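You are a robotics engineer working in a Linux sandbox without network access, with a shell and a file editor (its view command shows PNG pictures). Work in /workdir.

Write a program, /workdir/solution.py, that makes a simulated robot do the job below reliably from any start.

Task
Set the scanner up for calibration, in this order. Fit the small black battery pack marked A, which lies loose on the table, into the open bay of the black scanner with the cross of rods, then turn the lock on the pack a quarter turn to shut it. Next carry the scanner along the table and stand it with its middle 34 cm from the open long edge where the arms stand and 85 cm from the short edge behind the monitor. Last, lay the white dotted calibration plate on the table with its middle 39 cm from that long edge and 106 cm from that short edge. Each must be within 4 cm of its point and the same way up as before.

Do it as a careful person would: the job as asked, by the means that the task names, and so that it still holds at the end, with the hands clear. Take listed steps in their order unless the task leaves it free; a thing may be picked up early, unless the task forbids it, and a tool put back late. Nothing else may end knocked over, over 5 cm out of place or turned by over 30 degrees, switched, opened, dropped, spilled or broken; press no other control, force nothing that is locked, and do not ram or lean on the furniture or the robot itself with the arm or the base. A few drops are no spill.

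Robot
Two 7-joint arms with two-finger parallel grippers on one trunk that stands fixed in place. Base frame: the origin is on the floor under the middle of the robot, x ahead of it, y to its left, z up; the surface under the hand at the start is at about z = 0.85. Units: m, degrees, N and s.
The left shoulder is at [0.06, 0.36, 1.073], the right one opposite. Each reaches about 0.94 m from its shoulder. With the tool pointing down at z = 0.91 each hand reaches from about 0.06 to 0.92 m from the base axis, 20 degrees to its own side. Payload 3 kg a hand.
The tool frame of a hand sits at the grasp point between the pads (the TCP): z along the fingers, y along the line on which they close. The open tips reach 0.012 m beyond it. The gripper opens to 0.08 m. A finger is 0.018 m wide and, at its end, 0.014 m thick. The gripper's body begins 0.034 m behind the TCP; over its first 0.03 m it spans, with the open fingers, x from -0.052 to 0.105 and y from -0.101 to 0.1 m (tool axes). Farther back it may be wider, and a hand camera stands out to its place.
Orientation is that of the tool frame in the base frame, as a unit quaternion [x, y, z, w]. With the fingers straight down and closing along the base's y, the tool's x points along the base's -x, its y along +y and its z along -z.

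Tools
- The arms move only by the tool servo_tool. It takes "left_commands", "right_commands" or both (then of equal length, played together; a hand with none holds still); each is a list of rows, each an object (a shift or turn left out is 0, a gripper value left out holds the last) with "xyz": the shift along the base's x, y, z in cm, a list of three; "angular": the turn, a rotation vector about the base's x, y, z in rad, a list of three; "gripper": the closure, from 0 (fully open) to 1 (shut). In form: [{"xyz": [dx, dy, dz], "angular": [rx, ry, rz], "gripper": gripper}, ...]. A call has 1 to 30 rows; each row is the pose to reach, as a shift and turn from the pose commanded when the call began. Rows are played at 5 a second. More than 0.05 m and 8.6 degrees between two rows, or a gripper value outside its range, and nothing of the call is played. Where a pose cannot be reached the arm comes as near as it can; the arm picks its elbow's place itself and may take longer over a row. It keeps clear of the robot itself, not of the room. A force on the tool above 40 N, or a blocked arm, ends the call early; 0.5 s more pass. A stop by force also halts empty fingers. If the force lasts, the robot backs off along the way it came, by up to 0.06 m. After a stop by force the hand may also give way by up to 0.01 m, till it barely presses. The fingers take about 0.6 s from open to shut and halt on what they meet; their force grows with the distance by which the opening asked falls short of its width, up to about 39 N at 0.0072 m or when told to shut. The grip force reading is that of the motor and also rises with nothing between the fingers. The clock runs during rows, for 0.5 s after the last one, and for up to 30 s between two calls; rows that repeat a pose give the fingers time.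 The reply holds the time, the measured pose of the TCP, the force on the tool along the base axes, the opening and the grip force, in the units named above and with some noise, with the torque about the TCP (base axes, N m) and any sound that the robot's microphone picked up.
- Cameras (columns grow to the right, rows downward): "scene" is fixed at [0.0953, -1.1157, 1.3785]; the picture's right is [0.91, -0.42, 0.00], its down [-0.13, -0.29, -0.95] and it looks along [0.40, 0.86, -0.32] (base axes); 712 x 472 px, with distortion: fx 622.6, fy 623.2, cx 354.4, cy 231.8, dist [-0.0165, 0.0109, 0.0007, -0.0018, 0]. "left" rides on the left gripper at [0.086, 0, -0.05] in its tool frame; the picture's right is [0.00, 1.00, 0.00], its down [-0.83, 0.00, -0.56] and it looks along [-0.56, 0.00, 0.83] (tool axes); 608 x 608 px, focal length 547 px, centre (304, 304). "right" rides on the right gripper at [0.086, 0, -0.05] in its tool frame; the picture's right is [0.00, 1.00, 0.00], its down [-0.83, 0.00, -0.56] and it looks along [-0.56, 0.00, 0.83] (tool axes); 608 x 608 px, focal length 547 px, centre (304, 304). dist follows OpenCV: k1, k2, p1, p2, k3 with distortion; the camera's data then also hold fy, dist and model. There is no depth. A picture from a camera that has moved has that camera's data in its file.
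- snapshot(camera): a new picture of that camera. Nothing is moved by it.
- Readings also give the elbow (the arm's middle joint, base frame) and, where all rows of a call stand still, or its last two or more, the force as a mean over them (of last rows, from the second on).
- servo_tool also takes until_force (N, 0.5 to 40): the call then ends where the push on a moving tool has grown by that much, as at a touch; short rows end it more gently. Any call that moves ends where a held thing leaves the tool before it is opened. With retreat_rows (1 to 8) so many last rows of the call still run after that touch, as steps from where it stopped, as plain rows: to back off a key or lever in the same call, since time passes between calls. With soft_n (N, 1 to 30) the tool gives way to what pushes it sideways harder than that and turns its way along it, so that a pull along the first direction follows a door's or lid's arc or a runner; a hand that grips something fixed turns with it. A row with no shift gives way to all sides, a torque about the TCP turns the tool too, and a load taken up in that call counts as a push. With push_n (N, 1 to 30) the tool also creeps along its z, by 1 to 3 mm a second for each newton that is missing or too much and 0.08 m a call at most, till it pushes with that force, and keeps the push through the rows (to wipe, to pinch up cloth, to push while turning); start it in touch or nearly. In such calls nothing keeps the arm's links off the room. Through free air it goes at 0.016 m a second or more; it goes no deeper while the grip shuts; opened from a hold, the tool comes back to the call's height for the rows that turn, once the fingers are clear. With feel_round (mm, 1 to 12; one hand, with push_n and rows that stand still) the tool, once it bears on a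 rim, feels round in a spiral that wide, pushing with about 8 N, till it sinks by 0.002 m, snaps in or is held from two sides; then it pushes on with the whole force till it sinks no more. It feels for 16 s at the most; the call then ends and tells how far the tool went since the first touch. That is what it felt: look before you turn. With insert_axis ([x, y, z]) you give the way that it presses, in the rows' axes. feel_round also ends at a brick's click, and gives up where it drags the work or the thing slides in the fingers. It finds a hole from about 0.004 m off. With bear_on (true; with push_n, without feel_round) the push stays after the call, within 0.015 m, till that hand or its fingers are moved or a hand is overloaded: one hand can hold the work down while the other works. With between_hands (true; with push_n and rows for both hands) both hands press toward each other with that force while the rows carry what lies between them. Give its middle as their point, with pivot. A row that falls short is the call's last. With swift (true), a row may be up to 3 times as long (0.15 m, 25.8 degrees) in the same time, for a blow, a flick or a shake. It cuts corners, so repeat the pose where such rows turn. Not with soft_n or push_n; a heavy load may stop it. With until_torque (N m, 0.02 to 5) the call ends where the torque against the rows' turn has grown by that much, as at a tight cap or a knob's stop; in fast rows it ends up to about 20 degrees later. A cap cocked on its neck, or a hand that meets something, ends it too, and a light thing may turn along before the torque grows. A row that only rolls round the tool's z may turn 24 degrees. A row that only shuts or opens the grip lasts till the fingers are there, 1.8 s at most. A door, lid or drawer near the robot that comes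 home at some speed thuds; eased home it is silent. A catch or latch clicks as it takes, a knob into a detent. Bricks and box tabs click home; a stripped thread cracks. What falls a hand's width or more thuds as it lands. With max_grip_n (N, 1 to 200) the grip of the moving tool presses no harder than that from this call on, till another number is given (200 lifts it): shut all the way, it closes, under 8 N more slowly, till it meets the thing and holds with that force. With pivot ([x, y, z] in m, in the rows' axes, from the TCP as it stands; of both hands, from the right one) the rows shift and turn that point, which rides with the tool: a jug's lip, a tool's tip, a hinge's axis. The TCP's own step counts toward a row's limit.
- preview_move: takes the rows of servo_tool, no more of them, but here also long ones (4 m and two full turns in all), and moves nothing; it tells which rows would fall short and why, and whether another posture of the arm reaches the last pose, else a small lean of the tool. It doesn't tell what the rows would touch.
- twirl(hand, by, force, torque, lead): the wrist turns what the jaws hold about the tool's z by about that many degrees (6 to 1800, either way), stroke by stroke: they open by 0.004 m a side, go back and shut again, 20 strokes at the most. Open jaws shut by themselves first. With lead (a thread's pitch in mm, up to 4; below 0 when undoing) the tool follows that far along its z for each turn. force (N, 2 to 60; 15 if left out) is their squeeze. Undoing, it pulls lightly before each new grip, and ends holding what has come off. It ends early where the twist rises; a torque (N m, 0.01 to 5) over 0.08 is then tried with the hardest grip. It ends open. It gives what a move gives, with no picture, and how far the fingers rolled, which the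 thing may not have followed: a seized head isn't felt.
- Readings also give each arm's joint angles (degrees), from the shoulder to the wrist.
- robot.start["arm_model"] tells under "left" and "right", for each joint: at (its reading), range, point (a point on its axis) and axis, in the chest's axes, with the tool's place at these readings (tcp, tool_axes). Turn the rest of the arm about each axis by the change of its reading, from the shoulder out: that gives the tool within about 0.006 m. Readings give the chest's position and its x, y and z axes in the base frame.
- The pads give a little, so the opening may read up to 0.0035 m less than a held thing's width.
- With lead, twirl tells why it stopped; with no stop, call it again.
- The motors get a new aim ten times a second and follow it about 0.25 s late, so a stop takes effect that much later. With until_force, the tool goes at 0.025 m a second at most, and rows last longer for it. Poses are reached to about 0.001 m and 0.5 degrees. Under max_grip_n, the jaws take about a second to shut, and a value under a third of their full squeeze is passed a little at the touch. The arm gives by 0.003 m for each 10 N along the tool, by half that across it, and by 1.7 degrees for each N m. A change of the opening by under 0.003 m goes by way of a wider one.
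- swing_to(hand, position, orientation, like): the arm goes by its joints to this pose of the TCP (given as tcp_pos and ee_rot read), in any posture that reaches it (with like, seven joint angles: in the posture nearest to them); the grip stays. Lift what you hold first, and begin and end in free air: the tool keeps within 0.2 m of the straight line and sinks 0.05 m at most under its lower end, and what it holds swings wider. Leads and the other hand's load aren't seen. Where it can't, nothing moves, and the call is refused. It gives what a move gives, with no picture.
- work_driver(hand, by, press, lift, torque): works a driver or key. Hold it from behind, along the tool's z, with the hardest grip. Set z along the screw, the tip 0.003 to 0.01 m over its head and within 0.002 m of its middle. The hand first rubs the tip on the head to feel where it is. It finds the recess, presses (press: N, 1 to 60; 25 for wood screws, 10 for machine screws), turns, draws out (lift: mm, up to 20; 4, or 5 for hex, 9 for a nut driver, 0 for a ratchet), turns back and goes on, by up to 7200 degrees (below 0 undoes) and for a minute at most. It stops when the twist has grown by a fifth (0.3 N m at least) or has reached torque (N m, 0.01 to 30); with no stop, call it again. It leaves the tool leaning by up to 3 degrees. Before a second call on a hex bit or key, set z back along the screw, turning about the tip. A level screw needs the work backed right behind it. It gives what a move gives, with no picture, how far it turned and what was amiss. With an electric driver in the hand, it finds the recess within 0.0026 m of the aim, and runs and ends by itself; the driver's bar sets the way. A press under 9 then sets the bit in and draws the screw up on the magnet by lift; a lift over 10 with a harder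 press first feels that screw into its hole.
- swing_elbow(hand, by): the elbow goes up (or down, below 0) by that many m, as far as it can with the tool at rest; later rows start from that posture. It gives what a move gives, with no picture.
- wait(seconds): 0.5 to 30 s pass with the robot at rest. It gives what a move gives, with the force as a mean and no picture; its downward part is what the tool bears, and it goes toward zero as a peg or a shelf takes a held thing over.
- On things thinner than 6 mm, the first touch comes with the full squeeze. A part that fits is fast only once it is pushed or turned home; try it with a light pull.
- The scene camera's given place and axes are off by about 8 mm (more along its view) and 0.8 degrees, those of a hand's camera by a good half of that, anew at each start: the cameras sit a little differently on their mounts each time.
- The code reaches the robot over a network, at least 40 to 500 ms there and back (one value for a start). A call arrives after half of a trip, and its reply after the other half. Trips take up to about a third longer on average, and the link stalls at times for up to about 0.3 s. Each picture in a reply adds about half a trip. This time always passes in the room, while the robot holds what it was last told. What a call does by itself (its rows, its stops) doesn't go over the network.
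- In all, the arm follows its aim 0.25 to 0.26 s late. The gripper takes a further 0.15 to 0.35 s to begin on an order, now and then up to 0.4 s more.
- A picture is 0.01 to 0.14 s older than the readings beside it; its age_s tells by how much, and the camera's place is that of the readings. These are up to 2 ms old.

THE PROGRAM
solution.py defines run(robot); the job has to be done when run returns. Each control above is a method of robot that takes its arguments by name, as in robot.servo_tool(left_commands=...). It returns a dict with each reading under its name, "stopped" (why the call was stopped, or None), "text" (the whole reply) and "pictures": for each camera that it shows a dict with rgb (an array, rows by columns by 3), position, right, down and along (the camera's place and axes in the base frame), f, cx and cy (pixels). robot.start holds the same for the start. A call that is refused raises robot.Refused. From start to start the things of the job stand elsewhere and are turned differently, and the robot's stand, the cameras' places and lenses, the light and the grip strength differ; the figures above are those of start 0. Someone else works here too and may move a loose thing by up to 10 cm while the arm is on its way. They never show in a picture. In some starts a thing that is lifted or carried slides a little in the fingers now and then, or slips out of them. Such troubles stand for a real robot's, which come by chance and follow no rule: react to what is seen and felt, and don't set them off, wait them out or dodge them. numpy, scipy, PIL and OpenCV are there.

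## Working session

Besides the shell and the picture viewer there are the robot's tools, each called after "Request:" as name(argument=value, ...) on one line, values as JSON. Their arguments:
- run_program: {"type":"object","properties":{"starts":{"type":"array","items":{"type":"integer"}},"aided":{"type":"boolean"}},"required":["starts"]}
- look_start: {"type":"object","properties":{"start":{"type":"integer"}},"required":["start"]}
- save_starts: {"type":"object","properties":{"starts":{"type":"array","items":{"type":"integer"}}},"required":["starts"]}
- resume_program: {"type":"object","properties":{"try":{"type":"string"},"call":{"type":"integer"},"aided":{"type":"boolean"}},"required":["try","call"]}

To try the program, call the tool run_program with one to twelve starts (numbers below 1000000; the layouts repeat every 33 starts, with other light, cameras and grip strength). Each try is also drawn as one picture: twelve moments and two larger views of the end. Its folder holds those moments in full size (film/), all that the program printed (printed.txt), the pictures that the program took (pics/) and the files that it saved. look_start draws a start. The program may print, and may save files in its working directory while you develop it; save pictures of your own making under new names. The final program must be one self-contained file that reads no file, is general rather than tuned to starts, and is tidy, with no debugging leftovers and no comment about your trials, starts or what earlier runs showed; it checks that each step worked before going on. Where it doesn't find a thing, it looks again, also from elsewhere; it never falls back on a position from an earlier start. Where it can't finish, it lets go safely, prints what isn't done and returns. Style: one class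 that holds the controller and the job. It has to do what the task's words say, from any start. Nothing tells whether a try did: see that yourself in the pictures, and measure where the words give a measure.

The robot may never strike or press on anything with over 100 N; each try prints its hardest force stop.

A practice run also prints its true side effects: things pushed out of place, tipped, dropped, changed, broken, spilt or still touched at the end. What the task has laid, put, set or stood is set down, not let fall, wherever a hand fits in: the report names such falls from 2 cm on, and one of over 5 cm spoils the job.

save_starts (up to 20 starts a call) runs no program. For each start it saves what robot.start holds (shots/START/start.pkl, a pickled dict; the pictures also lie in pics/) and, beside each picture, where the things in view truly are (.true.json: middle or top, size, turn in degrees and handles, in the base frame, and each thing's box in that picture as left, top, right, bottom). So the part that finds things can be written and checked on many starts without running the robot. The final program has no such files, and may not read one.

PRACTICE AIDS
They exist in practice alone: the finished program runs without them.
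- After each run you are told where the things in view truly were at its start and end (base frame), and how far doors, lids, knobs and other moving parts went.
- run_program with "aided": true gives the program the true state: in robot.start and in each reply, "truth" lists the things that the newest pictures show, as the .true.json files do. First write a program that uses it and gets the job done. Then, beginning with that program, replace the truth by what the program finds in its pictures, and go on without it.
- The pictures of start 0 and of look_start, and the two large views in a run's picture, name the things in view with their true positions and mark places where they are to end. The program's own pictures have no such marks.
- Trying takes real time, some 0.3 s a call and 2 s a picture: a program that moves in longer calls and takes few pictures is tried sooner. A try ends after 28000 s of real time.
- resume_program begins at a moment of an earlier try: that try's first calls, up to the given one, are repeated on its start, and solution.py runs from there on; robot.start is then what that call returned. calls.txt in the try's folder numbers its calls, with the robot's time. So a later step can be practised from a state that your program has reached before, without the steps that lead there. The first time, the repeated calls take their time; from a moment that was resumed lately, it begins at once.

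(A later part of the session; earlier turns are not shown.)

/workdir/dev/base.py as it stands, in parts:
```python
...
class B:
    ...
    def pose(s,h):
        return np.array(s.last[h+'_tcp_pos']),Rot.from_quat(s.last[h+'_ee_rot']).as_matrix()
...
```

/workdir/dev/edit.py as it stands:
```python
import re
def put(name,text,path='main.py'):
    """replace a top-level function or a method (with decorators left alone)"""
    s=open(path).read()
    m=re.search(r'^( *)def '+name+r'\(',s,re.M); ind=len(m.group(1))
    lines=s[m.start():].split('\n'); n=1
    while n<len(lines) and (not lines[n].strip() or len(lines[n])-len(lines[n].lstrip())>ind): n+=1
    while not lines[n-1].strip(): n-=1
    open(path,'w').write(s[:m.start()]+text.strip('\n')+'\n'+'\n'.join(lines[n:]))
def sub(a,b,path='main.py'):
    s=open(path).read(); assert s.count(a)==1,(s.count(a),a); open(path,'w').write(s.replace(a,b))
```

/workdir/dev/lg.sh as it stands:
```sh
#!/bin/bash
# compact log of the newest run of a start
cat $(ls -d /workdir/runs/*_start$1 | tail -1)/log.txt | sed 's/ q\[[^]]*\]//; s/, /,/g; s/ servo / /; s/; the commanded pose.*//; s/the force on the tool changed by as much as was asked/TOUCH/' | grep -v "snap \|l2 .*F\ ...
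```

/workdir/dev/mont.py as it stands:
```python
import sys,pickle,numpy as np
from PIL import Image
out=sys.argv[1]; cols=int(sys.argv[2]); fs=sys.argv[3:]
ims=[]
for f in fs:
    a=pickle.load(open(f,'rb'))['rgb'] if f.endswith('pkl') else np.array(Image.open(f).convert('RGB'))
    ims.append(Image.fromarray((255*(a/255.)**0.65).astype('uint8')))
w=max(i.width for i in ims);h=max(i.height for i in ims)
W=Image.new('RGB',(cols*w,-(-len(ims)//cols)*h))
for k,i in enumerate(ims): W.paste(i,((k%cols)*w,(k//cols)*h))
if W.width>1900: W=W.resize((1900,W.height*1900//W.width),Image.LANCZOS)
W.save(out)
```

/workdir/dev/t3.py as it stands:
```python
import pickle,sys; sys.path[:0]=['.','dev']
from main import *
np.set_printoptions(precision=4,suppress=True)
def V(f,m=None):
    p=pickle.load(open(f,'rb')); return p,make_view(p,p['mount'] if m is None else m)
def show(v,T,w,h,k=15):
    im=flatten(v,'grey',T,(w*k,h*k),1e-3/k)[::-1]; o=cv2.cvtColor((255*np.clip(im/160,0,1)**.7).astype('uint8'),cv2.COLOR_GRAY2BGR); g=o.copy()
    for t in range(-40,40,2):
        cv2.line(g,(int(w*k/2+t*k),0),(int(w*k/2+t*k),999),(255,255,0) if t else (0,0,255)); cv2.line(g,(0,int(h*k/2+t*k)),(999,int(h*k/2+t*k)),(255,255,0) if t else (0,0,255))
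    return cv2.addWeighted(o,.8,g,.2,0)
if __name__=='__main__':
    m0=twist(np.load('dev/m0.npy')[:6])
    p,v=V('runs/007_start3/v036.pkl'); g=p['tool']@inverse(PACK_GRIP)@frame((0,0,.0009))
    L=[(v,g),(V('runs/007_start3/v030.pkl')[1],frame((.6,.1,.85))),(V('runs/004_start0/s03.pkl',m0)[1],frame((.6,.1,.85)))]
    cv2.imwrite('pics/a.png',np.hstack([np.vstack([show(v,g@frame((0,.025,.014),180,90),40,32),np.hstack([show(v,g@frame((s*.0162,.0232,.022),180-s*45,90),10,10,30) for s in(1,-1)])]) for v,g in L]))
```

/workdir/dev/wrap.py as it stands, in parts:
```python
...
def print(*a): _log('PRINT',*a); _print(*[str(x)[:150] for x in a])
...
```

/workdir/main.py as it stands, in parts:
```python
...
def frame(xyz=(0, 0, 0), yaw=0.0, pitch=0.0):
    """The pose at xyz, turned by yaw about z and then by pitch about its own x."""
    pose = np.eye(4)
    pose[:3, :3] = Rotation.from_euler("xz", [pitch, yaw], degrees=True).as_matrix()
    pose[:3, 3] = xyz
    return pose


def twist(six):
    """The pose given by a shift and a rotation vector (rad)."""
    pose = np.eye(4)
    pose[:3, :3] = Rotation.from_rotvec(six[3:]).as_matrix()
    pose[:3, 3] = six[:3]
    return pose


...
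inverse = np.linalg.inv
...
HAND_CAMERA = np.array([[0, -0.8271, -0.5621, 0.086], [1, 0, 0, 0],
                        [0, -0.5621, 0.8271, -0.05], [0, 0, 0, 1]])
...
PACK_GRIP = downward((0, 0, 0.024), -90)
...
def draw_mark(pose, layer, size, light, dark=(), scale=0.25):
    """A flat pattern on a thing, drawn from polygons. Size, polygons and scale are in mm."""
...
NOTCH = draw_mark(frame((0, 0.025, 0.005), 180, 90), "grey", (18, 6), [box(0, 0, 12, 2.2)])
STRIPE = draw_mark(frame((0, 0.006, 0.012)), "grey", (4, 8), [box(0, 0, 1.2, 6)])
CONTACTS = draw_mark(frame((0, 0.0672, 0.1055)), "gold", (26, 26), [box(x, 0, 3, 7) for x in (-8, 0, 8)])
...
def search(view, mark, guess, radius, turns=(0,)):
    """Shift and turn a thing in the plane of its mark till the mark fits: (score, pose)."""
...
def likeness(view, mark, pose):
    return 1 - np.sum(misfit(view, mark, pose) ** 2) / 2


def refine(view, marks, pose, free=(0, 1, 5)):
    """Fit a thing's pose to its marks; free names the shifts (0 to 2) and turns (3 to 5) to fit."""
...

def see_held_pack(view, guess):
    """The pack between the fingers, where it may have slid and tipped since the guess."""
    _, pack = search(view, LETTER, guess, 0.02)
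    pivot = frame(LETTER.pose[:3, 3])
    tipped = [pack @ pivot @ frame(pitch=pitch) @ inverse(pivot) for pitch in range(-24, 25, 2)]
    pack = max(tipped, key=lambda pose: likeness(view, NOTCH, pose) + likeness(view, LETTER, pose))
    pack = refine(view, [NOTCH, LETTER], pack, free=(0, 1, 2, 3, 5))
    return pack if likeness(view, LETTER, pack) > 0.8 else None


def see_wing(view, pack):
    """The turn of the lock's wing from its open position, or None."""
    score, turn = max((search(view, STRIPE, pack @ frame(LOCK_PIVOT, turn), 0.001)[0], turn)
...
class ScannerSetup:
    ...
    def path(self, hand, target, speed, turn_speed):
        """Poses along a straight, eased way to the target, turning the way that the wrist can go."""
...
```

```bash
cd /workdir && sed -n 350,406p main.py; bash dev/lg.sh 3 | tail -40; python dev/t3.py; python dev/mont.py pics/b.png 3 runs/007_start3/v036.pkl runs/004_start0/s03.pkl runs/004_start0/s05.pkl
```

```text
        breadth, row = border(white[:, band].T, dark[:, band].T)
        found.append((length + breadth, breadth, yaw, column, row))
    total, breadth, yaw, *corner = max(found)
    if total < 0.18 or breadth < 0.04:
        return None
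    offset = (np.array(corner) - (size - 1) / 2) * scale - (BANNER_FAR_SIDE, BANNER_END)
    return frame(middle, yaw) @ frame((*offset, 0))


def match_print(first, second, plane, radius):
    """Pixels of two views that show the same corners of the print on the table."""
    size, scale, half = (700, 900), 0.0005, 20
    images = [flatten(view, "grey", plane, size, scale, cv2.BORDER_CONSTANT) for view in (first, second)]
    shared = np.isfinite(images[0] + images[1]).astype(np.uint8)
    shared = cv2.erode(shared, np.ones((2 * (half + radius) + 3,) * 2, np.uint8), borderValue=0)
    one, two = (blurred(np.nan_to_num(image), 1.5) for image in images)
    corners = cv2.goodFeaturesToTrack(one, 80, 0.04, 15, mask=shared, blockSize=9)
    pairs = []
    for x, y in [] if corners is None else corners[:, 0].astype(int):
        patch = one[y - half:y + half + 1, x - half:x + half + 1]
        reach = half + radius
        scores = cv2.matchTemplate(two[y - reach:y + reach + 1, x - reach:x + reach + 1], patch, cv2.TM_CCOEFF_NORMED)
        _, score, _, (column, row) = cv2.minMaxLoc(scores)
        if patch.std() < 15 or score < 0.95 or not 0 < min(row, column) <= max(row, column) < 2 * radius:
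            continue
        peak = scores[row - 1:row + 2, column - 1:column + 2]
        slope = np.array([peak[1, 2] - peak[1, 0], peak[2, 1] - peak[0, 1]]) / 2
        mixed = (peak[0, 2] + peak[2, 0] - peak[0, 0] - peak[2, 2]) / 4
        curve = np.array([[3 * score - peak[1].sum(), mixed], [mixed, 3 * score - peak[:, 1].sum()]])
        blunt, sharp = np.linalg.eigvalsh(curve)
        if blunt > 0.15 * sharp > 0:
            shift = np.array([column, row]) - radius + np.linalg.solve(curve, slope)
            pairs.append([(x, y, 1), (x + shift[0], y + shift[1], 1)])
    points = (np.reshape(pairs, (-1, 2, 3)) @ plane_map(plane, size, scale).T)[..., :3]
    return project(first, points[:, 0]), project(second, points[:, 1])


def fit_mount(views, plane):
    """How the hand's camera sits on its mount, so that its views of the table agree; or None."""
    def mounted(six):
        return [view._replace(pose=view.pose @ twist(six)) for view in views]

    def residual(six, matches):
        moved = mounted(six)
        apart = [(on_level(moved[i], one, TABLE_Z) - on_level(moved[j], two, TABLE_Z))[:, :2].ravel() / 2e-4
                 for (i, j), (one, two) in matches.items()]
        return np.concatenate(apart + [six[:3] / 0.005, six[3:] / 0.01])

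    six = np.zeros(6)
    for radius in (44, 10, 3):
        moved = mounted(six)
        matches = {(i, j): match_print(moved[i], moved[j], plane, radius)
                   for i, j in itertools.combinations(range(len(views)), 2)}
        for loss in ("soft_l1", "cauchy"):
            six = least_squares(residual, six, loss=loss, x_scale=1e-3, args=(matches,)).x
    return twist(six) if np.sum(np.abs(residual(six, matches)) < 3) > 100 else None

   SEE fit_mount [-0.0003 -0.0078  0.0007] yaw 0.2 tilt 0.5  (2.4s)
   SEE see_table [ 0.7681 -0.068   0.85  ] yaw -0.2 tilt 0.0 err [-6.9  2.   0. ] -0.2 (0.4s)
#20 t=41.5 l22 [0.6402,0.4015,1.1805] y-0.1 l0.3 F[-0.7,0.2,-0.4] Tz0.0 w0.08  
#21 t=42.7 l1 [0.641,0.4021,1.1802] y-0.2 l0.2 F[0.1,-0.5,-1.2] Tz0.03 w0.08  
   SEE see_empty_scanner [0.7026 0.417  0.939 ] yaw 92.0 tilt 0.0 err [-0.4  0.   0. ] 0.0 (0.9s)
#24 t=49.1 l13 [0.4524,0.1332,1.1794] y-0.1 l0.1 F[0.4,-0.3,0.4] Tz0.01 w0.08  
   SEE see_pack [0.5991 0.1003 0.865 ] yaw -0.2 tilt 0.0 err [-0.9  0.3  0. ] -0.2 (1.2s)
#27 t=53.8 l3 [0.4526,0.1334,1.1795] y0.3 l0.1 F[-0.02,-0.06,0.16] Tz0.0 w0.0701 {'max_grip_n': 200} 
#28 t=57.6 l15 [0.5984,0.0996,1.0743] y-90.6 l0.3 F[-0.3,0.5,0.6] Tz0.03 w0.0701  
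#29 t=60.1 l8 [0.5979,0.102,0.9252] y-90.2 l0.3 F[0.7,0.0,-0.2] Tz0.01 w0.0701  
   SEE see_pack [0.5995 0.1003 0.865 ] yaw 0.1 tilt 0.0 err [-0.5  0.3  0. ] 0.1 (0.1s)
#31 t=62.5 l4 [0.6005,0.0989,0.9097] y-89.7 l0.2 F[0.0,-0.1,1.0] Tz-0.03 w0.0701  
#32 t=65.1 l4 [0.6,0.1003,0.8733] y-89.8 l0.4 F[0.8,0.7,0.5] Tz0.02 w0.0701 {'until_force': 6} 
#33 t=67.0 l3 [0.6,0.1004,0.8731] y-89.8 l0.4 F[0.01,-0.03,-0.15] Tz0.0 w0.0356 {'max_grip_n': 200} 
#34 t=70.2 l12 [0.6003,0.1001,1.0746] y-89.7 l0.4 F[0.0,-0.2,-0.6] Tz0.02 w0.0356  
      TRUE battery pack [0.6,0.1,1.066] 0.0 0
#35 t=74.4 l16 [0.6505,0.4161,1.0739] y1.8 l0.1 F[-0.7,0.8,-1.1] Tz-0.01 w0.0356  
      TRUE battery pack [0.651,0.416,1.066] 92.0 0
      TRUE battery pack [0.651,0.416,1.066] 91.0 0
   SEE see_empty_scanner [0.7019 0.4167 0.939 ] yaw 92.1 tilt 0.0 err [-1.1 -0.3  0. ] 0.1 (0.4s)
   SEE see_held_pack None (0.1s)
PRINT fit_pack: the pack is not seen in the fingers
#37 t=77.7 l7 [0.5983,0.4173,1.1817] y0.3 l0.2 F[0.1,0.3,-1.3] Tz0.01 w0.0356  
      TRUE battery pack [0.599,0.417,1.174] 90.0 0
      TRUE battery pack [0.599,0.417,1.173] 90.0 0
   SEE see_empty_scanner [0.7022 0.4167 0.939 ] yaw 92.1 tilt 0.0 err [-0.8 -0.3  0. ] 0.1 (0.9s)
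#40 t=82.8 l7 [0.653,0.4129,1.0737] y1.5 l0.5 F[0.4,0.2,-0.2] Tz0.0 w0.0356  
      TRUE battery pack [0.653,0.413,1.065] 91.0 1
   SEE see_empty_scanner [0.7023 0.4167 0.939 ] yaw 92.1 tilt 0.0 err [-0.7 -0.3  0. ] 0.1 (0.4s)
   SEE see_held_pack None (0.1s)
PRINT fit_pack: the pack is not seen in the fingers
#42 t=86.3 l7 [0.5954,0.4178,1.18] y0.6 l0.2 F[0.2,-0.5,-0.7] Tz-0.01 w0.0356  
      TRUE battery pack [0.596,0.418,1.172] 90.0 0
      TRUE battery pack [0.596,0.418,1.172] 90.0 0
   SEE see_empty_scanner [0.7021 0.4171 0.939 ] yaw 92.1 tilt 0.0 err [-0.9  0.1  0. ] 0.1 (1.0s)
#45 t=91.5 l7 [0.6532,0.4152,1.0756] y1.6 l0.4 F[0.6,-1.1,-0.5] Tz-0.01 w0.0356  
      TRUE battery pack [0.653,0.415,1.067] 91.0 0
   SEE see_empty_scanner [0.7021 0.4167 0.939 ] yaw 92.0 tilt 0.0 err [-0.9 -0.3  0. ] 0.0 (0.4s)
   SEE see_held_pack None (0.1s)
PRINT fit_pack: the pack is not seen in the fingers
```

View /workdir/pics/b.png

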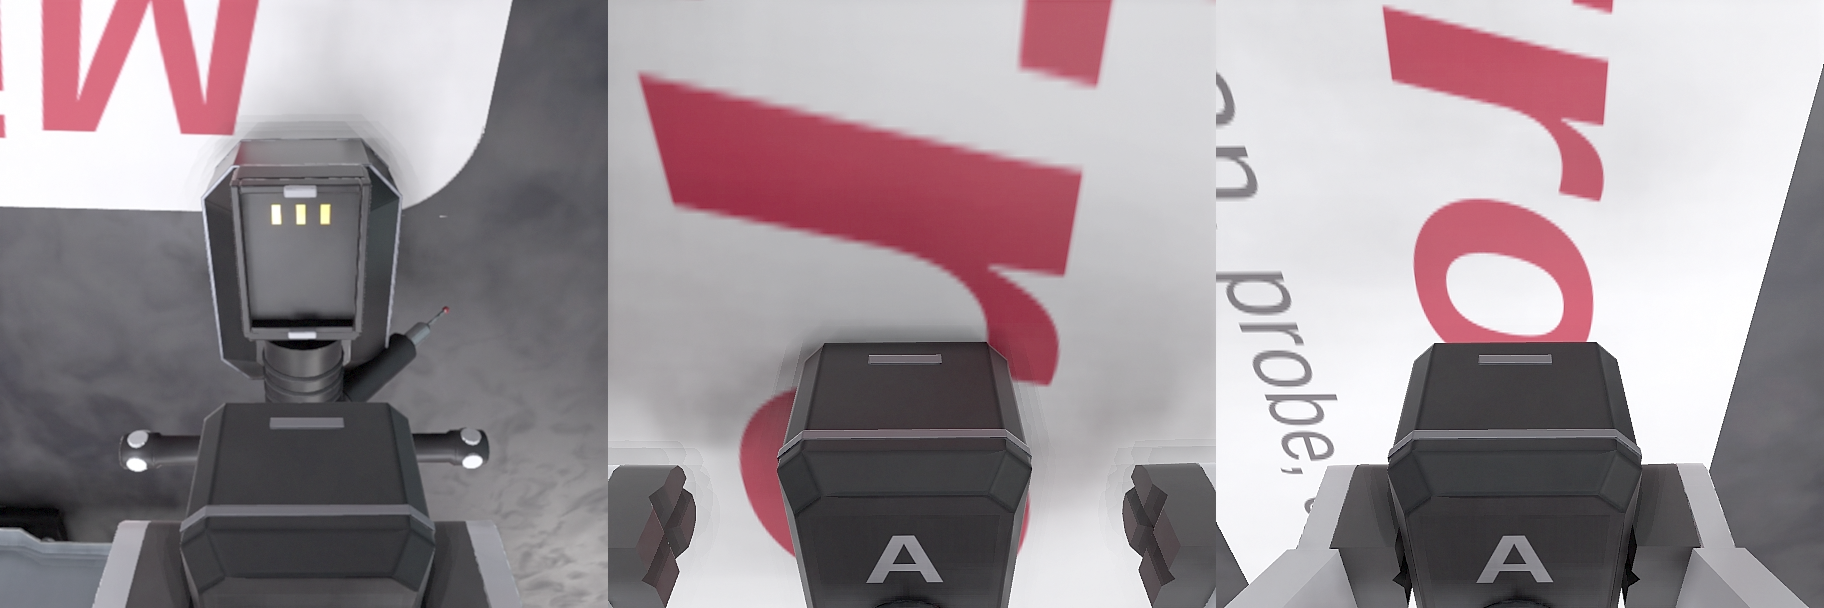

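View /workdir/pics/a.png

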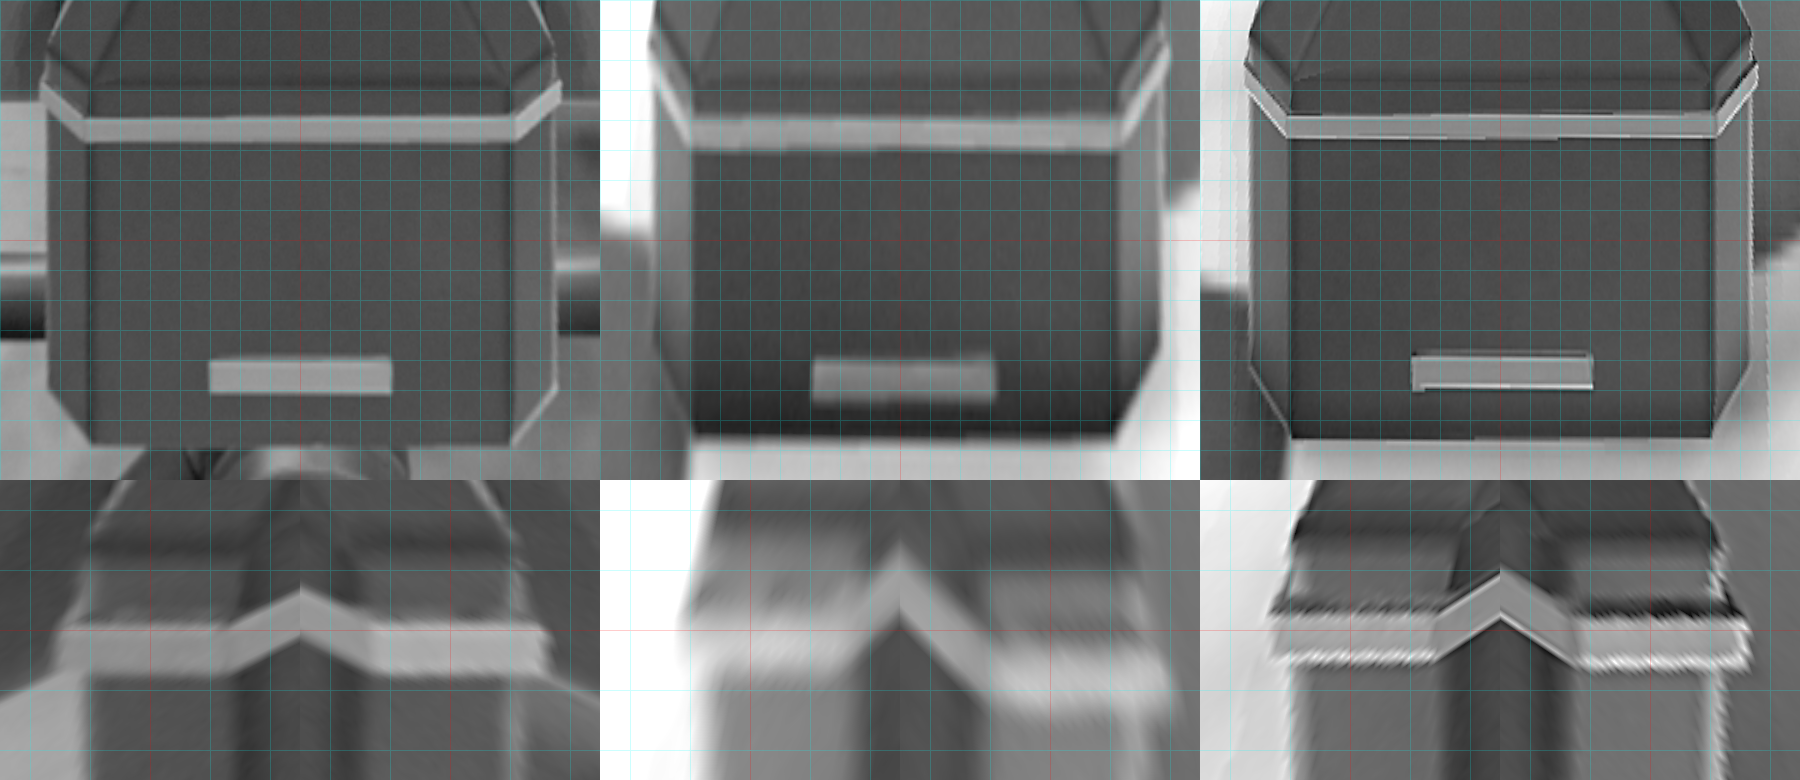

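```bash
cd /workdir && cat > /tmp/e.py <<'EOF'
import sys; sys.path.insert(0,'dev')
from edit import *
sub('''STRIPE = draw_mark(''','''BAND = draw_mark(
    frame((0, 0.025, 0.0214), 180, 90), "grey", (32, 7),
    [[(-16, 0.9), (-14.2, -0.8), (14.2, -0.8), (16, 0.9), (16, 2.5), (14.2, 0.8), (-14.2, 0.8), (-16, 2.5)]])
STRIPE = draw_mark(''')
put('see_held_pack','''
def see_held_pack(view, guess):
    """The pack between the fingers, where it may have slid and tipped since the guess."""
    _, pack = search(view, NOTCH, guess, 0.011, (-4, 0, 4))
    pivot = frame(NOTCH.pose[:3, 3])
    ray = (pack @ pivot)[:3, 3] - view.pose[:3, 3]
    poses = [frame(ray * farther) @ pack @ pivot @ frame(pitch=pitch) @ inverse(pivot)
             for farther in np.linspace(-0.1, 0.14, 13) for pitch in range(-24, 25, 2)]
    pack = max(poses, key=lambda pose: likeness(view, NOTCH, pose) + likeness(view, BAND, pose))
    pack = refine(view, [NOTCH, BAND], pack, free=(0, 1, 2, 3))
    return pack if min(likeness(view, mark, pack) for mark in (NOTCH, BAND)) > 0.7 else None
''')
EOF
python /tmp/e.py; cat > dev/t4.py <<'EOF'
import sys; sys.path[:0]=['.','dev']
from t3 import *
import time
m0=twist(np.load('dev/m0.npy')[:6])
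for f,m in [('runs/007_start3/v036.pkl',None),('runs/007_start3/v041.pkl',None),('runs/007_start3/v046.pkl',None),('runs/004_start0/s04.pkl',m0),('runs/004_start0/s05.pkl',m0)]:
    p,v=V(f,m)
    tool=v.pose@inverse(p['mount'] if m is None else m)@inverse(HAND_CAMERA)
    g=tool@inverse(PACK_GRIP); t=time.time()
    r=see_held_pack(v,g)
    d=inverse(g)@r
    print(f,d[:3,3]*1000,Rotation.from_matrix(d[:3,:3]).as_rotvec(degrees=True),likeness(v,NOTCH,r),likeness(v,BAND,r),time.time()-t)
EOF
python dev/t4.py; cat main.py dev/wrap.py > solution.py
```

```text
runs/007_start3/v036.pkl [0.0406 0.2844 1.927 ] [-0.7226 -0.      0.    ] 0.997948 0.9729889 0.11879968643188477
runs/007_start3/v041.pkl [0.0235 0.2486 1.8703] [-0.6693 -0.      0.    ] 0.9977845 0.9743146 0.10717463493347168
runs/007_start3/v046.pkl [0.0264 0.3412 1.9289] [-0.6538  0.     -0.    ] 0.99728006 0.97733235 0.1134498119354248
runs/004_start0/s04.pkl [-0.0298 -4.2181 -7.0595] [4.8311 0.     0.    ] 0.9706607 0.941905 0.12798619270324707
runs/004_start0/s05.pkl [ 0.0903 -0.574  -0.1351] [ 0.319  0.    -0.   ] 0.9966377 0.98243415 0.13757562637329102
```

Request:
run_program(starts=[3], aided=true)

```text
start 3: the program ran to its end; ended at 320 s after 171 calls; force stops 0; side effects: none; picture: runs/008_start3/film.png
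truly, at the start (base frame, m): laser scanner middle [0.703, 0.417, 0.939], turned 92.0 degrees; scanner battery lock middle [0.6, 0.089, 0.885], turned to 90.0 degrees (shut 0.0, open 90.0); scanning table middle top [0.775, -0.07, 0.85], turned 0.0 degrees; calibration plate middle [0.658, -0.249, 0.858], turned -177.0 degrees; scanning table near end top [0.78, -0.23, 0.85], turned 0.0 degrees; battery pack middle [0.6, 0.1, 0.865], turned 0.0 degrees; upright monitor middle [0.64, 0.711, 1.185], turned 0.0 degrees
truly, at the end (base frame, m): laser scanner middle [0.722, -0.018, 0.939], turned 60.0 degrees; scanner battery lock middle [0.688, 0.002, 0.992], turned to 0.0 degrees (shut 0.0, open 90.0); scanning table middle top [0.775, -0.07, 0.85], turned 0.0 degrees; calibration plate middle [0.658, -0.249, 0.858], turned -177.0 degrees; scanning table near end top [0.78, -0.23, 0.85], turned 0.0 degrees; scan button middle [0.722, -0.55, 0.904], slid to -0.0 (shut 0.0, open 0.003); mode dial middle [0.772, -0.57, 0.911], turned to -55.0 degrees (shut -55.0, open 55.0); upright monitor middle [0.64, 0.711, 1.185], turned 0.0 degrees; gauge plunger middle [0.99, -0.51, 0.915], slid to -0.0 (shut 0.0, open 0.028); height gauge middle [1.01, -0.51, 0.97], turned 0.0 degrees
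truly, parts that move: scanner battery lock turns from 0 (shut) to 90 (open) degrees: 90 at the start, -0 to 90 on the way, 0 at the end; scan button slides from 0 (shut) to 3 (open) mm: -0 at the start, -0 to -0 on the way, -0 at the end; mode dial turns from -55 (shut) to 55 (open) degrees: -55 at the start, -55 to -55 on the way, -55 at the end; clear button slides from 0 (shut) to 3 (open) mm: -0 at the start, -0 to -0 on the way, -0 at the end; print button slides from 0 (shut) to 3 (open) mm: -0 at the start, -0 to -0 on the way, -0 at the end; zero button slides from 0 (shut) to 3 (open) mm: -0 at the start, -0 to -0 on the way, -0 at the end; gauge lifting lever turns from 0 (shut) to 70 (open) degrees: -0 at the start, -0 to -0 on the way, -0 at the end; gauge plunger slides from 0 (shut) to 28 (open) mm: -0 at the start, -0 to -0 on the way, -0 at the end
touch [-0.0004  0.0002  0.003 ]
pushed [-0.0006  0.0003  0.0028]
lay_plate: the plate is not to be seen
lay_plate: the plate is not to be seen
lay_plate: the plate is not to be seen
```

```bash
cd /workdir && bash dev/lg.sh 3 | sed -n 25,125p
```

```text
#31 t=62.1 l4 [0.6,0.1001,0.9096] y-90.1 l0.2 F[0.0,-0.2,0.4] Tz0.03 w0.0699  
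#32 t=64.7 l4 [0.6008,0.0997,0.874] y-90.1 l0.2 F[-0.8,0.5,0.4] Tz-0.01 w0.0699 {'until_force': 6} 
#33 t=66.4 l4 [0.5995,0.1011,0.8732] y-90.0 l0.5 F[0.5,-0.5,-0.5] Tz0.0 w0.0699 {'until_force': 6} 
#34 t=68.3 l3 [0.5995,0.101,0.8732] y-90.1 l0.5 F[-0.16,0.03,-0.02] Tz-0.01 w0.0355 {'max_grip_n': 200} 
#35 t=71.6 l12 [0.5992,0.1021,1.0753] y-90.1 l0.5 F[0.2,0.0,-1.1] Tz0.0 w0.0355  
      TRUE battery pack [0.599,0.101,1.067] 0.0 0
#36 t=75.7 l16 [0.6515,0.4148,1.0751] y1.8 l0.2 F[-0.5,0.8,-0.5] Tz0.03 w0.0355  
      TRUE battery pack [0.653,0.415,1.067] 92.0 0
   SEE see_empty_scanner [0.7019 0.4169 0.939 ] yaw 92.1 tilt 0.0 err [-1.1 -0.1  0. ] 0.1 (0.4s)
   SEE see_held_pack [0.6509 0.4149 1.0684] yaw 91.8 tilt 0.6 err [-2.1 -0.1  1.4] -0.2 (0.1s)
#38 t=79.4 l9 [0.6529,0.4143,1.0064] y2.2 l0.5 F[0.0,-0.6,-1.1] Tz0.02 w0.0355  
      TRUE battery pack [0.654,0.414,0.998] 92.0 1
#39 t=81.1 l4 [0.6515,0.4141,1.007] y2.2 l1.0 F[-0.3,-0.4,-0.2] Tz0.01 w0.0355  
      TRUE battery pack [0.652,0.414,0.999] 92.0 1
#40 t=82.8 l4 [0.651,0.415,1.0067] y2.2 l0.5 F[0.1,-0.5,-1.0] Tz0.0 w0.0355  
      TRUE battery pack [0.652,0.415,0.998] 92.0 1
   SEE see_held_pack [0.6504 0.4153 0.9994] yaw 92.2 tilt 0.2 err [-1.6  0.3  1.4] 0.2 (0.1s)
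#42 t=85.3 l4 [0.6513,0.4148,0.9981] y2.2 l0.5 F[-0.4,-0.1,0.2] Tz-0.02 w0.0355  
      TRUE battery pack [0.652,0.415,0.99] 92.0 1
#43 t=86.9 l4 [0.6516,0.4161,0.9961] y2.2 l0.4 F[-0.3,-0.7,-0.7] Tz0.0 w0.0355  
      TRUE battery pack [0.653,0.416,0.988] 92.0 0
#44 t=88.6 l4 [0.6521,0.414,0.9982] y2.2 l0.6 F[-0.5,-0.5,-1.5] Tz0.0 w0.0355  
      TRUE battery pack [0.653,0.414,0.99] 92.0 1
   SEE see_held_pack [0.6517 0.4145 0.9912] yaw 92.2 tilt 0.2 err [-1.3  0.5  1.2] 0.2 (0.1s)
#46 t=91.0 l4 [0.6533,0.4145,0.9966] y1.7 l0.6 F[-0.9,0.3,-0.8] Tz0.02 w0.0355  
      TRUE battery pack [0.654,0.415,0.988] 92.0 1
#47 t=92.7 l4 [0.6533,0.4145,0.9964] y2.2 l0.6 F[-0.5,-0.4,-1.1] Tz0.02 w0.0355  
#48 t=94.3 l4 [0.6512,0.4151,0.9977] y2.2 l0.6 F[-0.4,0.6,-1.1] Tz-0.01 w0.0355  
      TRUE battery pack [0.652,0.415,0.99] 92.0 1
#50 t=98.9 l19 [0.6515,0.4147,0.98] y2.2 l0.3 F[-4.5,0.6,0.7] Tz0.01 w0.0355 {'until_force': 5} ['heard: snap',"stopped in row 15 (left hand): TOUCH
      TRUE laser scanner [0.703,0.417,0.94] 92.0 0
      TRUE battery pack [0.652,0.415,0.972] 92.0 0
PRINT touch [-0.0004  0.0002  0.003 ]
#51 t=101.7 l10 [0.6513,0.4148,0.9798] y2.2 l0.2 F[-7.09,-0.5,8.35] Tz-0.02 w0.0355 {'push_n': 10} 
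      TRUE laser scanner [0.703,0.417,0.939] 92.0 0
      TRUE battery pack [0.652,0.415,0.971] 92.0 0
PRINT pushed [-0.0006  0.0003  0.0028]
#52 t=104.0 l3 [0.6512,0.4148,0.9797] y2.2 l0.3 F[-0.06,0.17,-0.04] Tz-0.03 w0.0596 {'max_grip_n': 200} 
      TRUE battery pack [0.652,0.415,0.971] 92.0 0
#53 t=106.5 l8 [0.6528,0.4141,1.0165] y2.2 l0.4 F[0.4,-0.5,-0.1] Tz-0.01 w0.0596  
#54 t=108.4 l5 [0.6524,0.4146,1.075] y2.2 l0.2 F[-0.7,0.1,0.1] Tz0.0 w0.0596  
   SEE see_pack [0.6524 0.4149 0.97  ] yaw 92.5 tilt 0.0 err [ 0.4 -0.1 -1. ] 0.5 (0.3s)
   SEE see_loaded_scanner [0.7023 0.4167 0.939 ] yaw 92.1 tilt 0.0 err [-0.7 -0.3  0. ] 0.1 (0.4s)
   SEE see_wing -2 (0.0s)
#56 t=111.3 l3 [0.6525,0.4142,1.075] y2.2 l0.2 F[-0.05,-0.09,0.11] Tz0.01 w0.0214 {'max_grip_n': 200} 
#57 t=113.2 l5 [0.6628,0.4161,1.0197] y0.3 l0.3 F[-0.3,1.5,0.3] Tz-0.01 w0.0214  
#58 t=114.9 l4 [0.6614,0.4158,1.0216] y-0.2 l0.5 F[0.1,0.1,0.4] Tz0.01 w0.0214  
#59 t=116.6 l4 [0.6634,0.4154,1.0205] y0.3 l0.4 F[-0.4,-0.1,0.9] Tz-0.02 w0.0214  
#61 t=119.6 l8 [0.6618,0.4148,1.0012] y-0.2 l0.2 F[-1.2,0.3,-0.1] Tz-0.01 w0.0214 {'until_force': 5} 
#62 t=122.6 l3 [0.6617,0.4149,1.0013] y-0.2 l0.3 F[-0.01,0.0,0.01] Tz-0.02 w0.0033 {'max_grip_n': 20} 
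      TRUE laser scanner [0.703,0.416,0.939] 92.0 0
      TRUE lock 87.6
      TRUE battery pack [0.652,0.414,0.971] 92.0 0
#63 t=127.9 l22 [0.6626,0.4157,1.0013] y-83.5 l0.5 F[1.6,0.1,1.4] Tz-0.01 w0.0036 {'until_torque': 0.3} 
      TRUE laser scanner [0.702,0.416,0.939] 92.0 0
      TRUE lock 6.0
      TRUE battery pack [0.652,0.414,0.971] 91.0 0
#64 t=129.5 l4 [0.662,0.4152,1.0014] y-90.6 l0.3 F[3.2,1.1,0.3] Tz0.02 w0.0036 {'until_torque': 0.3} 
      TRUE laser scanner [0.702,0.415,0.94] 91.0 0
      TRUE lock -0.0
      TRUE battery pack [0.651,0.414,0.972] 90.0 0
#65 t=131.4 l3 [0.6611,0.4148,1.0011] y-90.6 l0.3 F[0.85,0.37,-0.21] Tz0.01 w0.0222 {'max_grip_n': 200} 
      TRUE laser scanner [0.702,0.415,0.939] 91.0 0
      TRUE battery pack [0.652,0.414,0.971] 90.0 0
#66 t=133.7 l7 [0.6606,0.4146,1.0302] y-90.6 l0.3 F[-0.4,0.5,0.4] Tz0.03 w0.0222  
#67 t=135.7 l5 [0.6605,0.4135,1.0737] y-90.6 l0.3 F[0.5,-0.5,-0.1] Tz0.02 w0.0222  
#68 t=139.8 l16 [0.6513,0.4166,1.0764] y2.1 l0.3 F[-0.3,-0.2,-0.1] Tz0.0 w0.0222  
   SEE see_pack [0.6521 0.4143 0.97  ] yaw 89.6 tilt 0.0 err [ 0.1  0.3 -1. ] -0.4 (0.3s)
   SEE see_loaded_scanner [0.702  0.4157 0.939 ] yaw 91.4 tilt 0.0 err [0.  0.7 0. ] 0.4 (0.4s)
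   SEE see_wing -92 (0.0s)
#70 t=142.9 l3 [0.6514,0.4166,1.0763] y2.1 l0.3 F[0.01,-0.07,-0.2] Tz0.01 w0.0585 {'max_grip_n': 200} 
#71 t=144.7 l4 [0.6508,0.4137,1.0754] y1.0 l0.3 F[-0.1,0.7,0.0] Tz0.02 w0.0585  
   SEE see_pack [0.652  0.4145 0.97  ] yaw 89.7 tilt 0.0 err [-0.   0.5 -1. ] -0.3 (0.3s)
   SEE see_loaded_scanner [0.7019 0.4159 0.939 ] yaw 91.4 tilt 0.0 err [-0.1  0.9  0. ] 0.4 (0.4s)
#73 t=147.6 l5 [0.7086,0.4159,1.0571] y1.5 l11.1 F[0.2,-0.4,-0.1] Tz-0.02 w0.0585  
#74 t=149.9 l7 [0.7101,0.4164,1.0075] y1.5 l11.1 F[0.0,-0.3,-0.5] Tz-0.01 w0.0585  
#76 t=154.0 l5 [0.7098,0.4163,0.9474] y1.5 l11.1 F[0.0,-0.6,0.2] Tz0.04 w0.0585 {'until_force': 5} 
#77 t=156.4 l3 [0.7097,0.4154,0.9475] y1.4 l10.8 F[0.33,-1.8,0.04] Tz0.02 w0.0351 {'max_grip_n': 200} 
      TRUE battery pack [0.652,0.414,0.971] 90.0 0
      TRUE laser scanner [0.702,0.415,0.94] 91.0 0
      TRUE battery pack [0.652,0.414,0.972] 90.0 0
#79 t=159.3 l7 [0.7108,0.417,0.9764] y1.5 l11.1 F[1.0,0.1,-10.3] Tz0.01 w0.0351  
      TRUE laser scanner [0.703,0.417,0.968] 91.0 1
      TRUE battery pack [0.653,0.416,1.0] 90.0 1
#80 t=161.2 wait l0 [0.7108,0.417,0.9764] y1.5 l11.1 F[-0.19,0.09,-10.61] Tz-0.03 w0.0351 {'seconds': 1.0} 
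#81 t=166.5 l22 [0.7294,-0.0033,0.9767] y-28.4 l11.0 F[-0.3,0.8,-10.8] Tz-0.02 w0.0351  
      TRUE laser scanner [0.723,0.0,0.969] 61.0 0
      TRUE battery pack [0.678,0.025,1.0] 60.0 0
#82 t=168.1 l3 [0.73,-0.02,0.9763] y-29.8 l11.0 F[-0.2,1.0,-10.6] Tz-0.05 w0.0351  
      TRUE laser scanner [0.723,-0.016,0.968] 60.0 1
      TRUE battery pack [0.68,0.009,1.0] 58.0 1
      TRUE battery pack [0.68,0.009,1.0] 58.0 1
#84 t=172.4 l16 [0.7291,-0.0212,0.9478] y-29.8 l10.6 F[-0.6,-0.5,-5.9] Tz0.01 w0.0351 {'until_force': 7} ["stopped in row 14 (left hand): TOUCH
      TRUE laser scanner [0.722,-0.018,0.94] 60.0 0
      TRUE battery pack [0.679,0.008,0.972] 58.0 0
#85 t=174.3 l3 [0.7292,-0.0206,0.9475] y-29.8 l10.8 F[-0.91,0.07,-1.99] Tz0.01 w0.0582 {'max_grip_n': 200} 
      TRUE laser scanner [0.722,-0.018,0.939] 60.0 0
      TRUE battery pack [0.679,0.007,0.971] 58.0 0
#86 t=177.9 l5 [0.7266,-0.0199,1.008] y-29.8 l10.7 F[-1.1,-0.2,-0.2] Tz0.03 w0.0582 {'until_force': 8} 
#87 t=180.0 l6 [0.7287,-0.0203,1.0753] y-29.8 l10.7 F[0.3,-0.8,0.2] Tz-0.02 w0.0582  
#88 t=181.9 l5 [0.6781,0.0069,1.0736] y-29.5 l0.3 F[0.1,0.3,0.5] Tz0.01 w0.0582  
```

View /workdir/runs/008_start3/film.png

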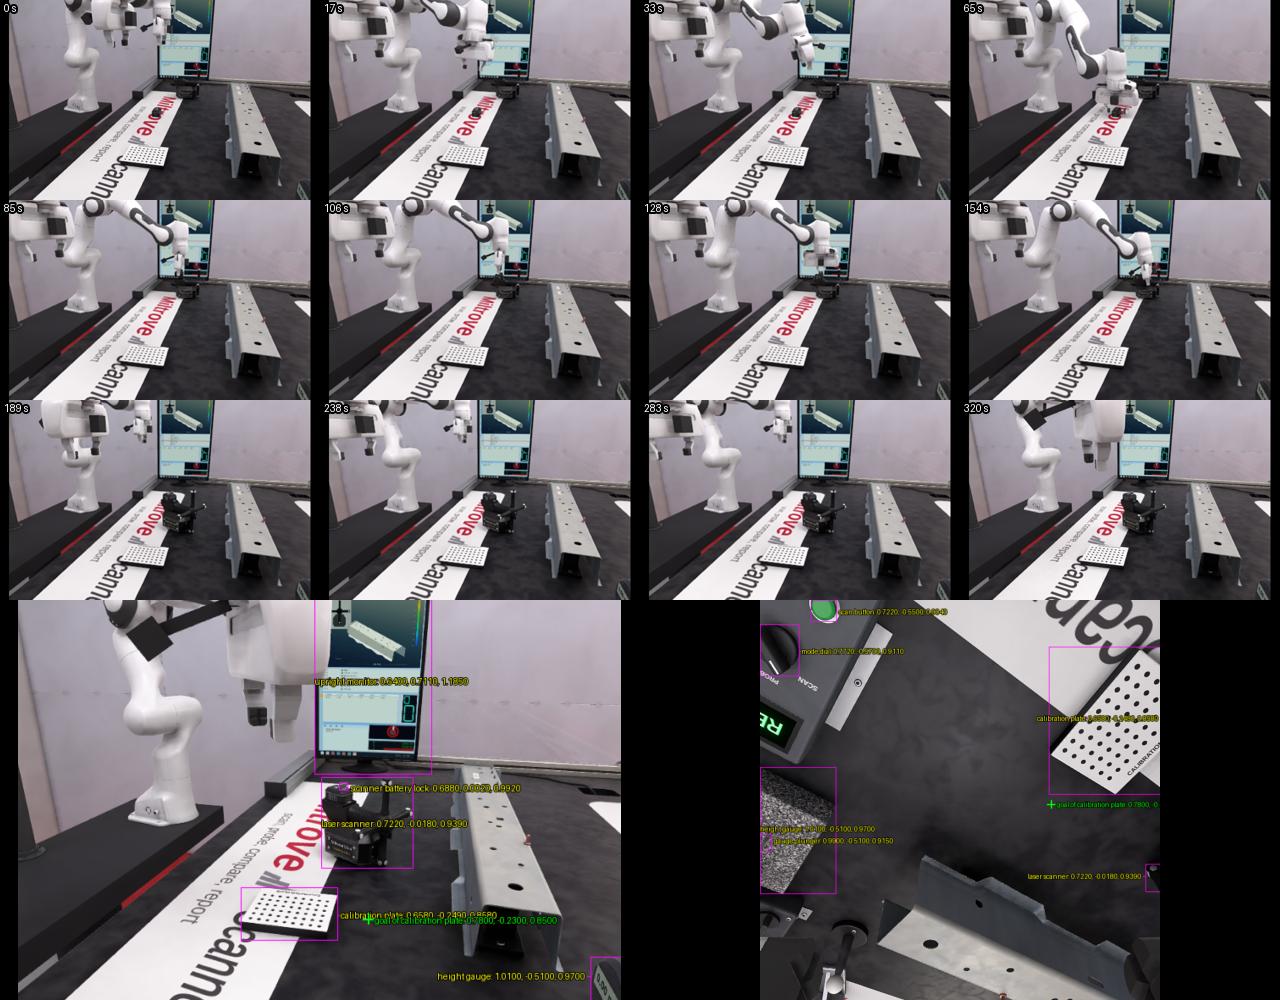

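```bash
cd /workdir && ls runs/008_start3/*.pkl | tr '\n' ' '; grep -n "snap right" runs/008_start3/log.txt | head -3; python - <<'EOF'
import json,glob
for f in glob.glob('shots/3/pics/*scene*.true.json'):
    for t in json.load(open(f)):
        if 'plate' in t['name']: print(t)
EOF
python dev/mont.py pics/b.png 3 $(grep "snap right" runs/008_start3/log.txt | head -5 | sed 's/#\([0-9]*\) .*/\1/' | xargs printf "runs/008_start3/v%03d.pkl ") runs/003_start0/s09.pkl
```

```text
runs/008_start3/v004.pkl runs/008_start3/v007.pkl runs/008_start3/v010.pkl runs/008_start3/v013.pkl runs/008_start3/v016.pkl runs/008_start3/v019.pkl runs/008_start3/v023.pkl runs/008_start3/v026.pkl runs/008_start3/v030.pkl runs/008_start3/v037.pkl runs/008_start3/v041.pkl runs/008_start3/v045.pkl runs/008_start3/v049.pkl runs/008_start3/v055.pkl runs/008_start3/v060.pkl runs/008_start3/v069.pkl runs/008_start3/v072.pkl runs/008_start3/v075.pkl runs/008_start3/v078.pkl runs/008_start3/v083.pkl runs/008_start3/v089.pkl runs/008_start3/v093.pkl runs/008_start3/v096.pkl runs/008_start3/v099.pkl runs/008_start3/v102.pkl runs/008_start3/v105.pkl runs/008_start3/v108.pkl runs/008_start3/v111.pkl runs/008_start3/v114.pkl runs/008_start3/v117.pkl runs/008_start3/v120.pkl runs/008_start3/v123.pkl runs/008_start3/v126.pkl runs/008_start3/v129.pkl runs/008_start3/v132.pkl runs/008_start3/v135.pkl runs/008_start3/v138.pkl runs/008_start3/v141.pkl runs/008_start3/v144.pkl runs/008_start3/v147.pkl runs/008_start3/v150.pkl runs/008_start3/v153.pkl runs/008_start3/v156.pkl runs/008_start3/v159.pkl runs/008_start3/v162.pkl runs/008_start3/v165.pkl runs/008_start3/v168.pkl runs/008_start3/v171.pkl 160:#93 snap right
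164:#96 snap right
168:#99 snap rightTraceback (most recent call last):
  File "<stdin>", line 4, in <module>
TypeError: string indices must be integers, not 'str'
```

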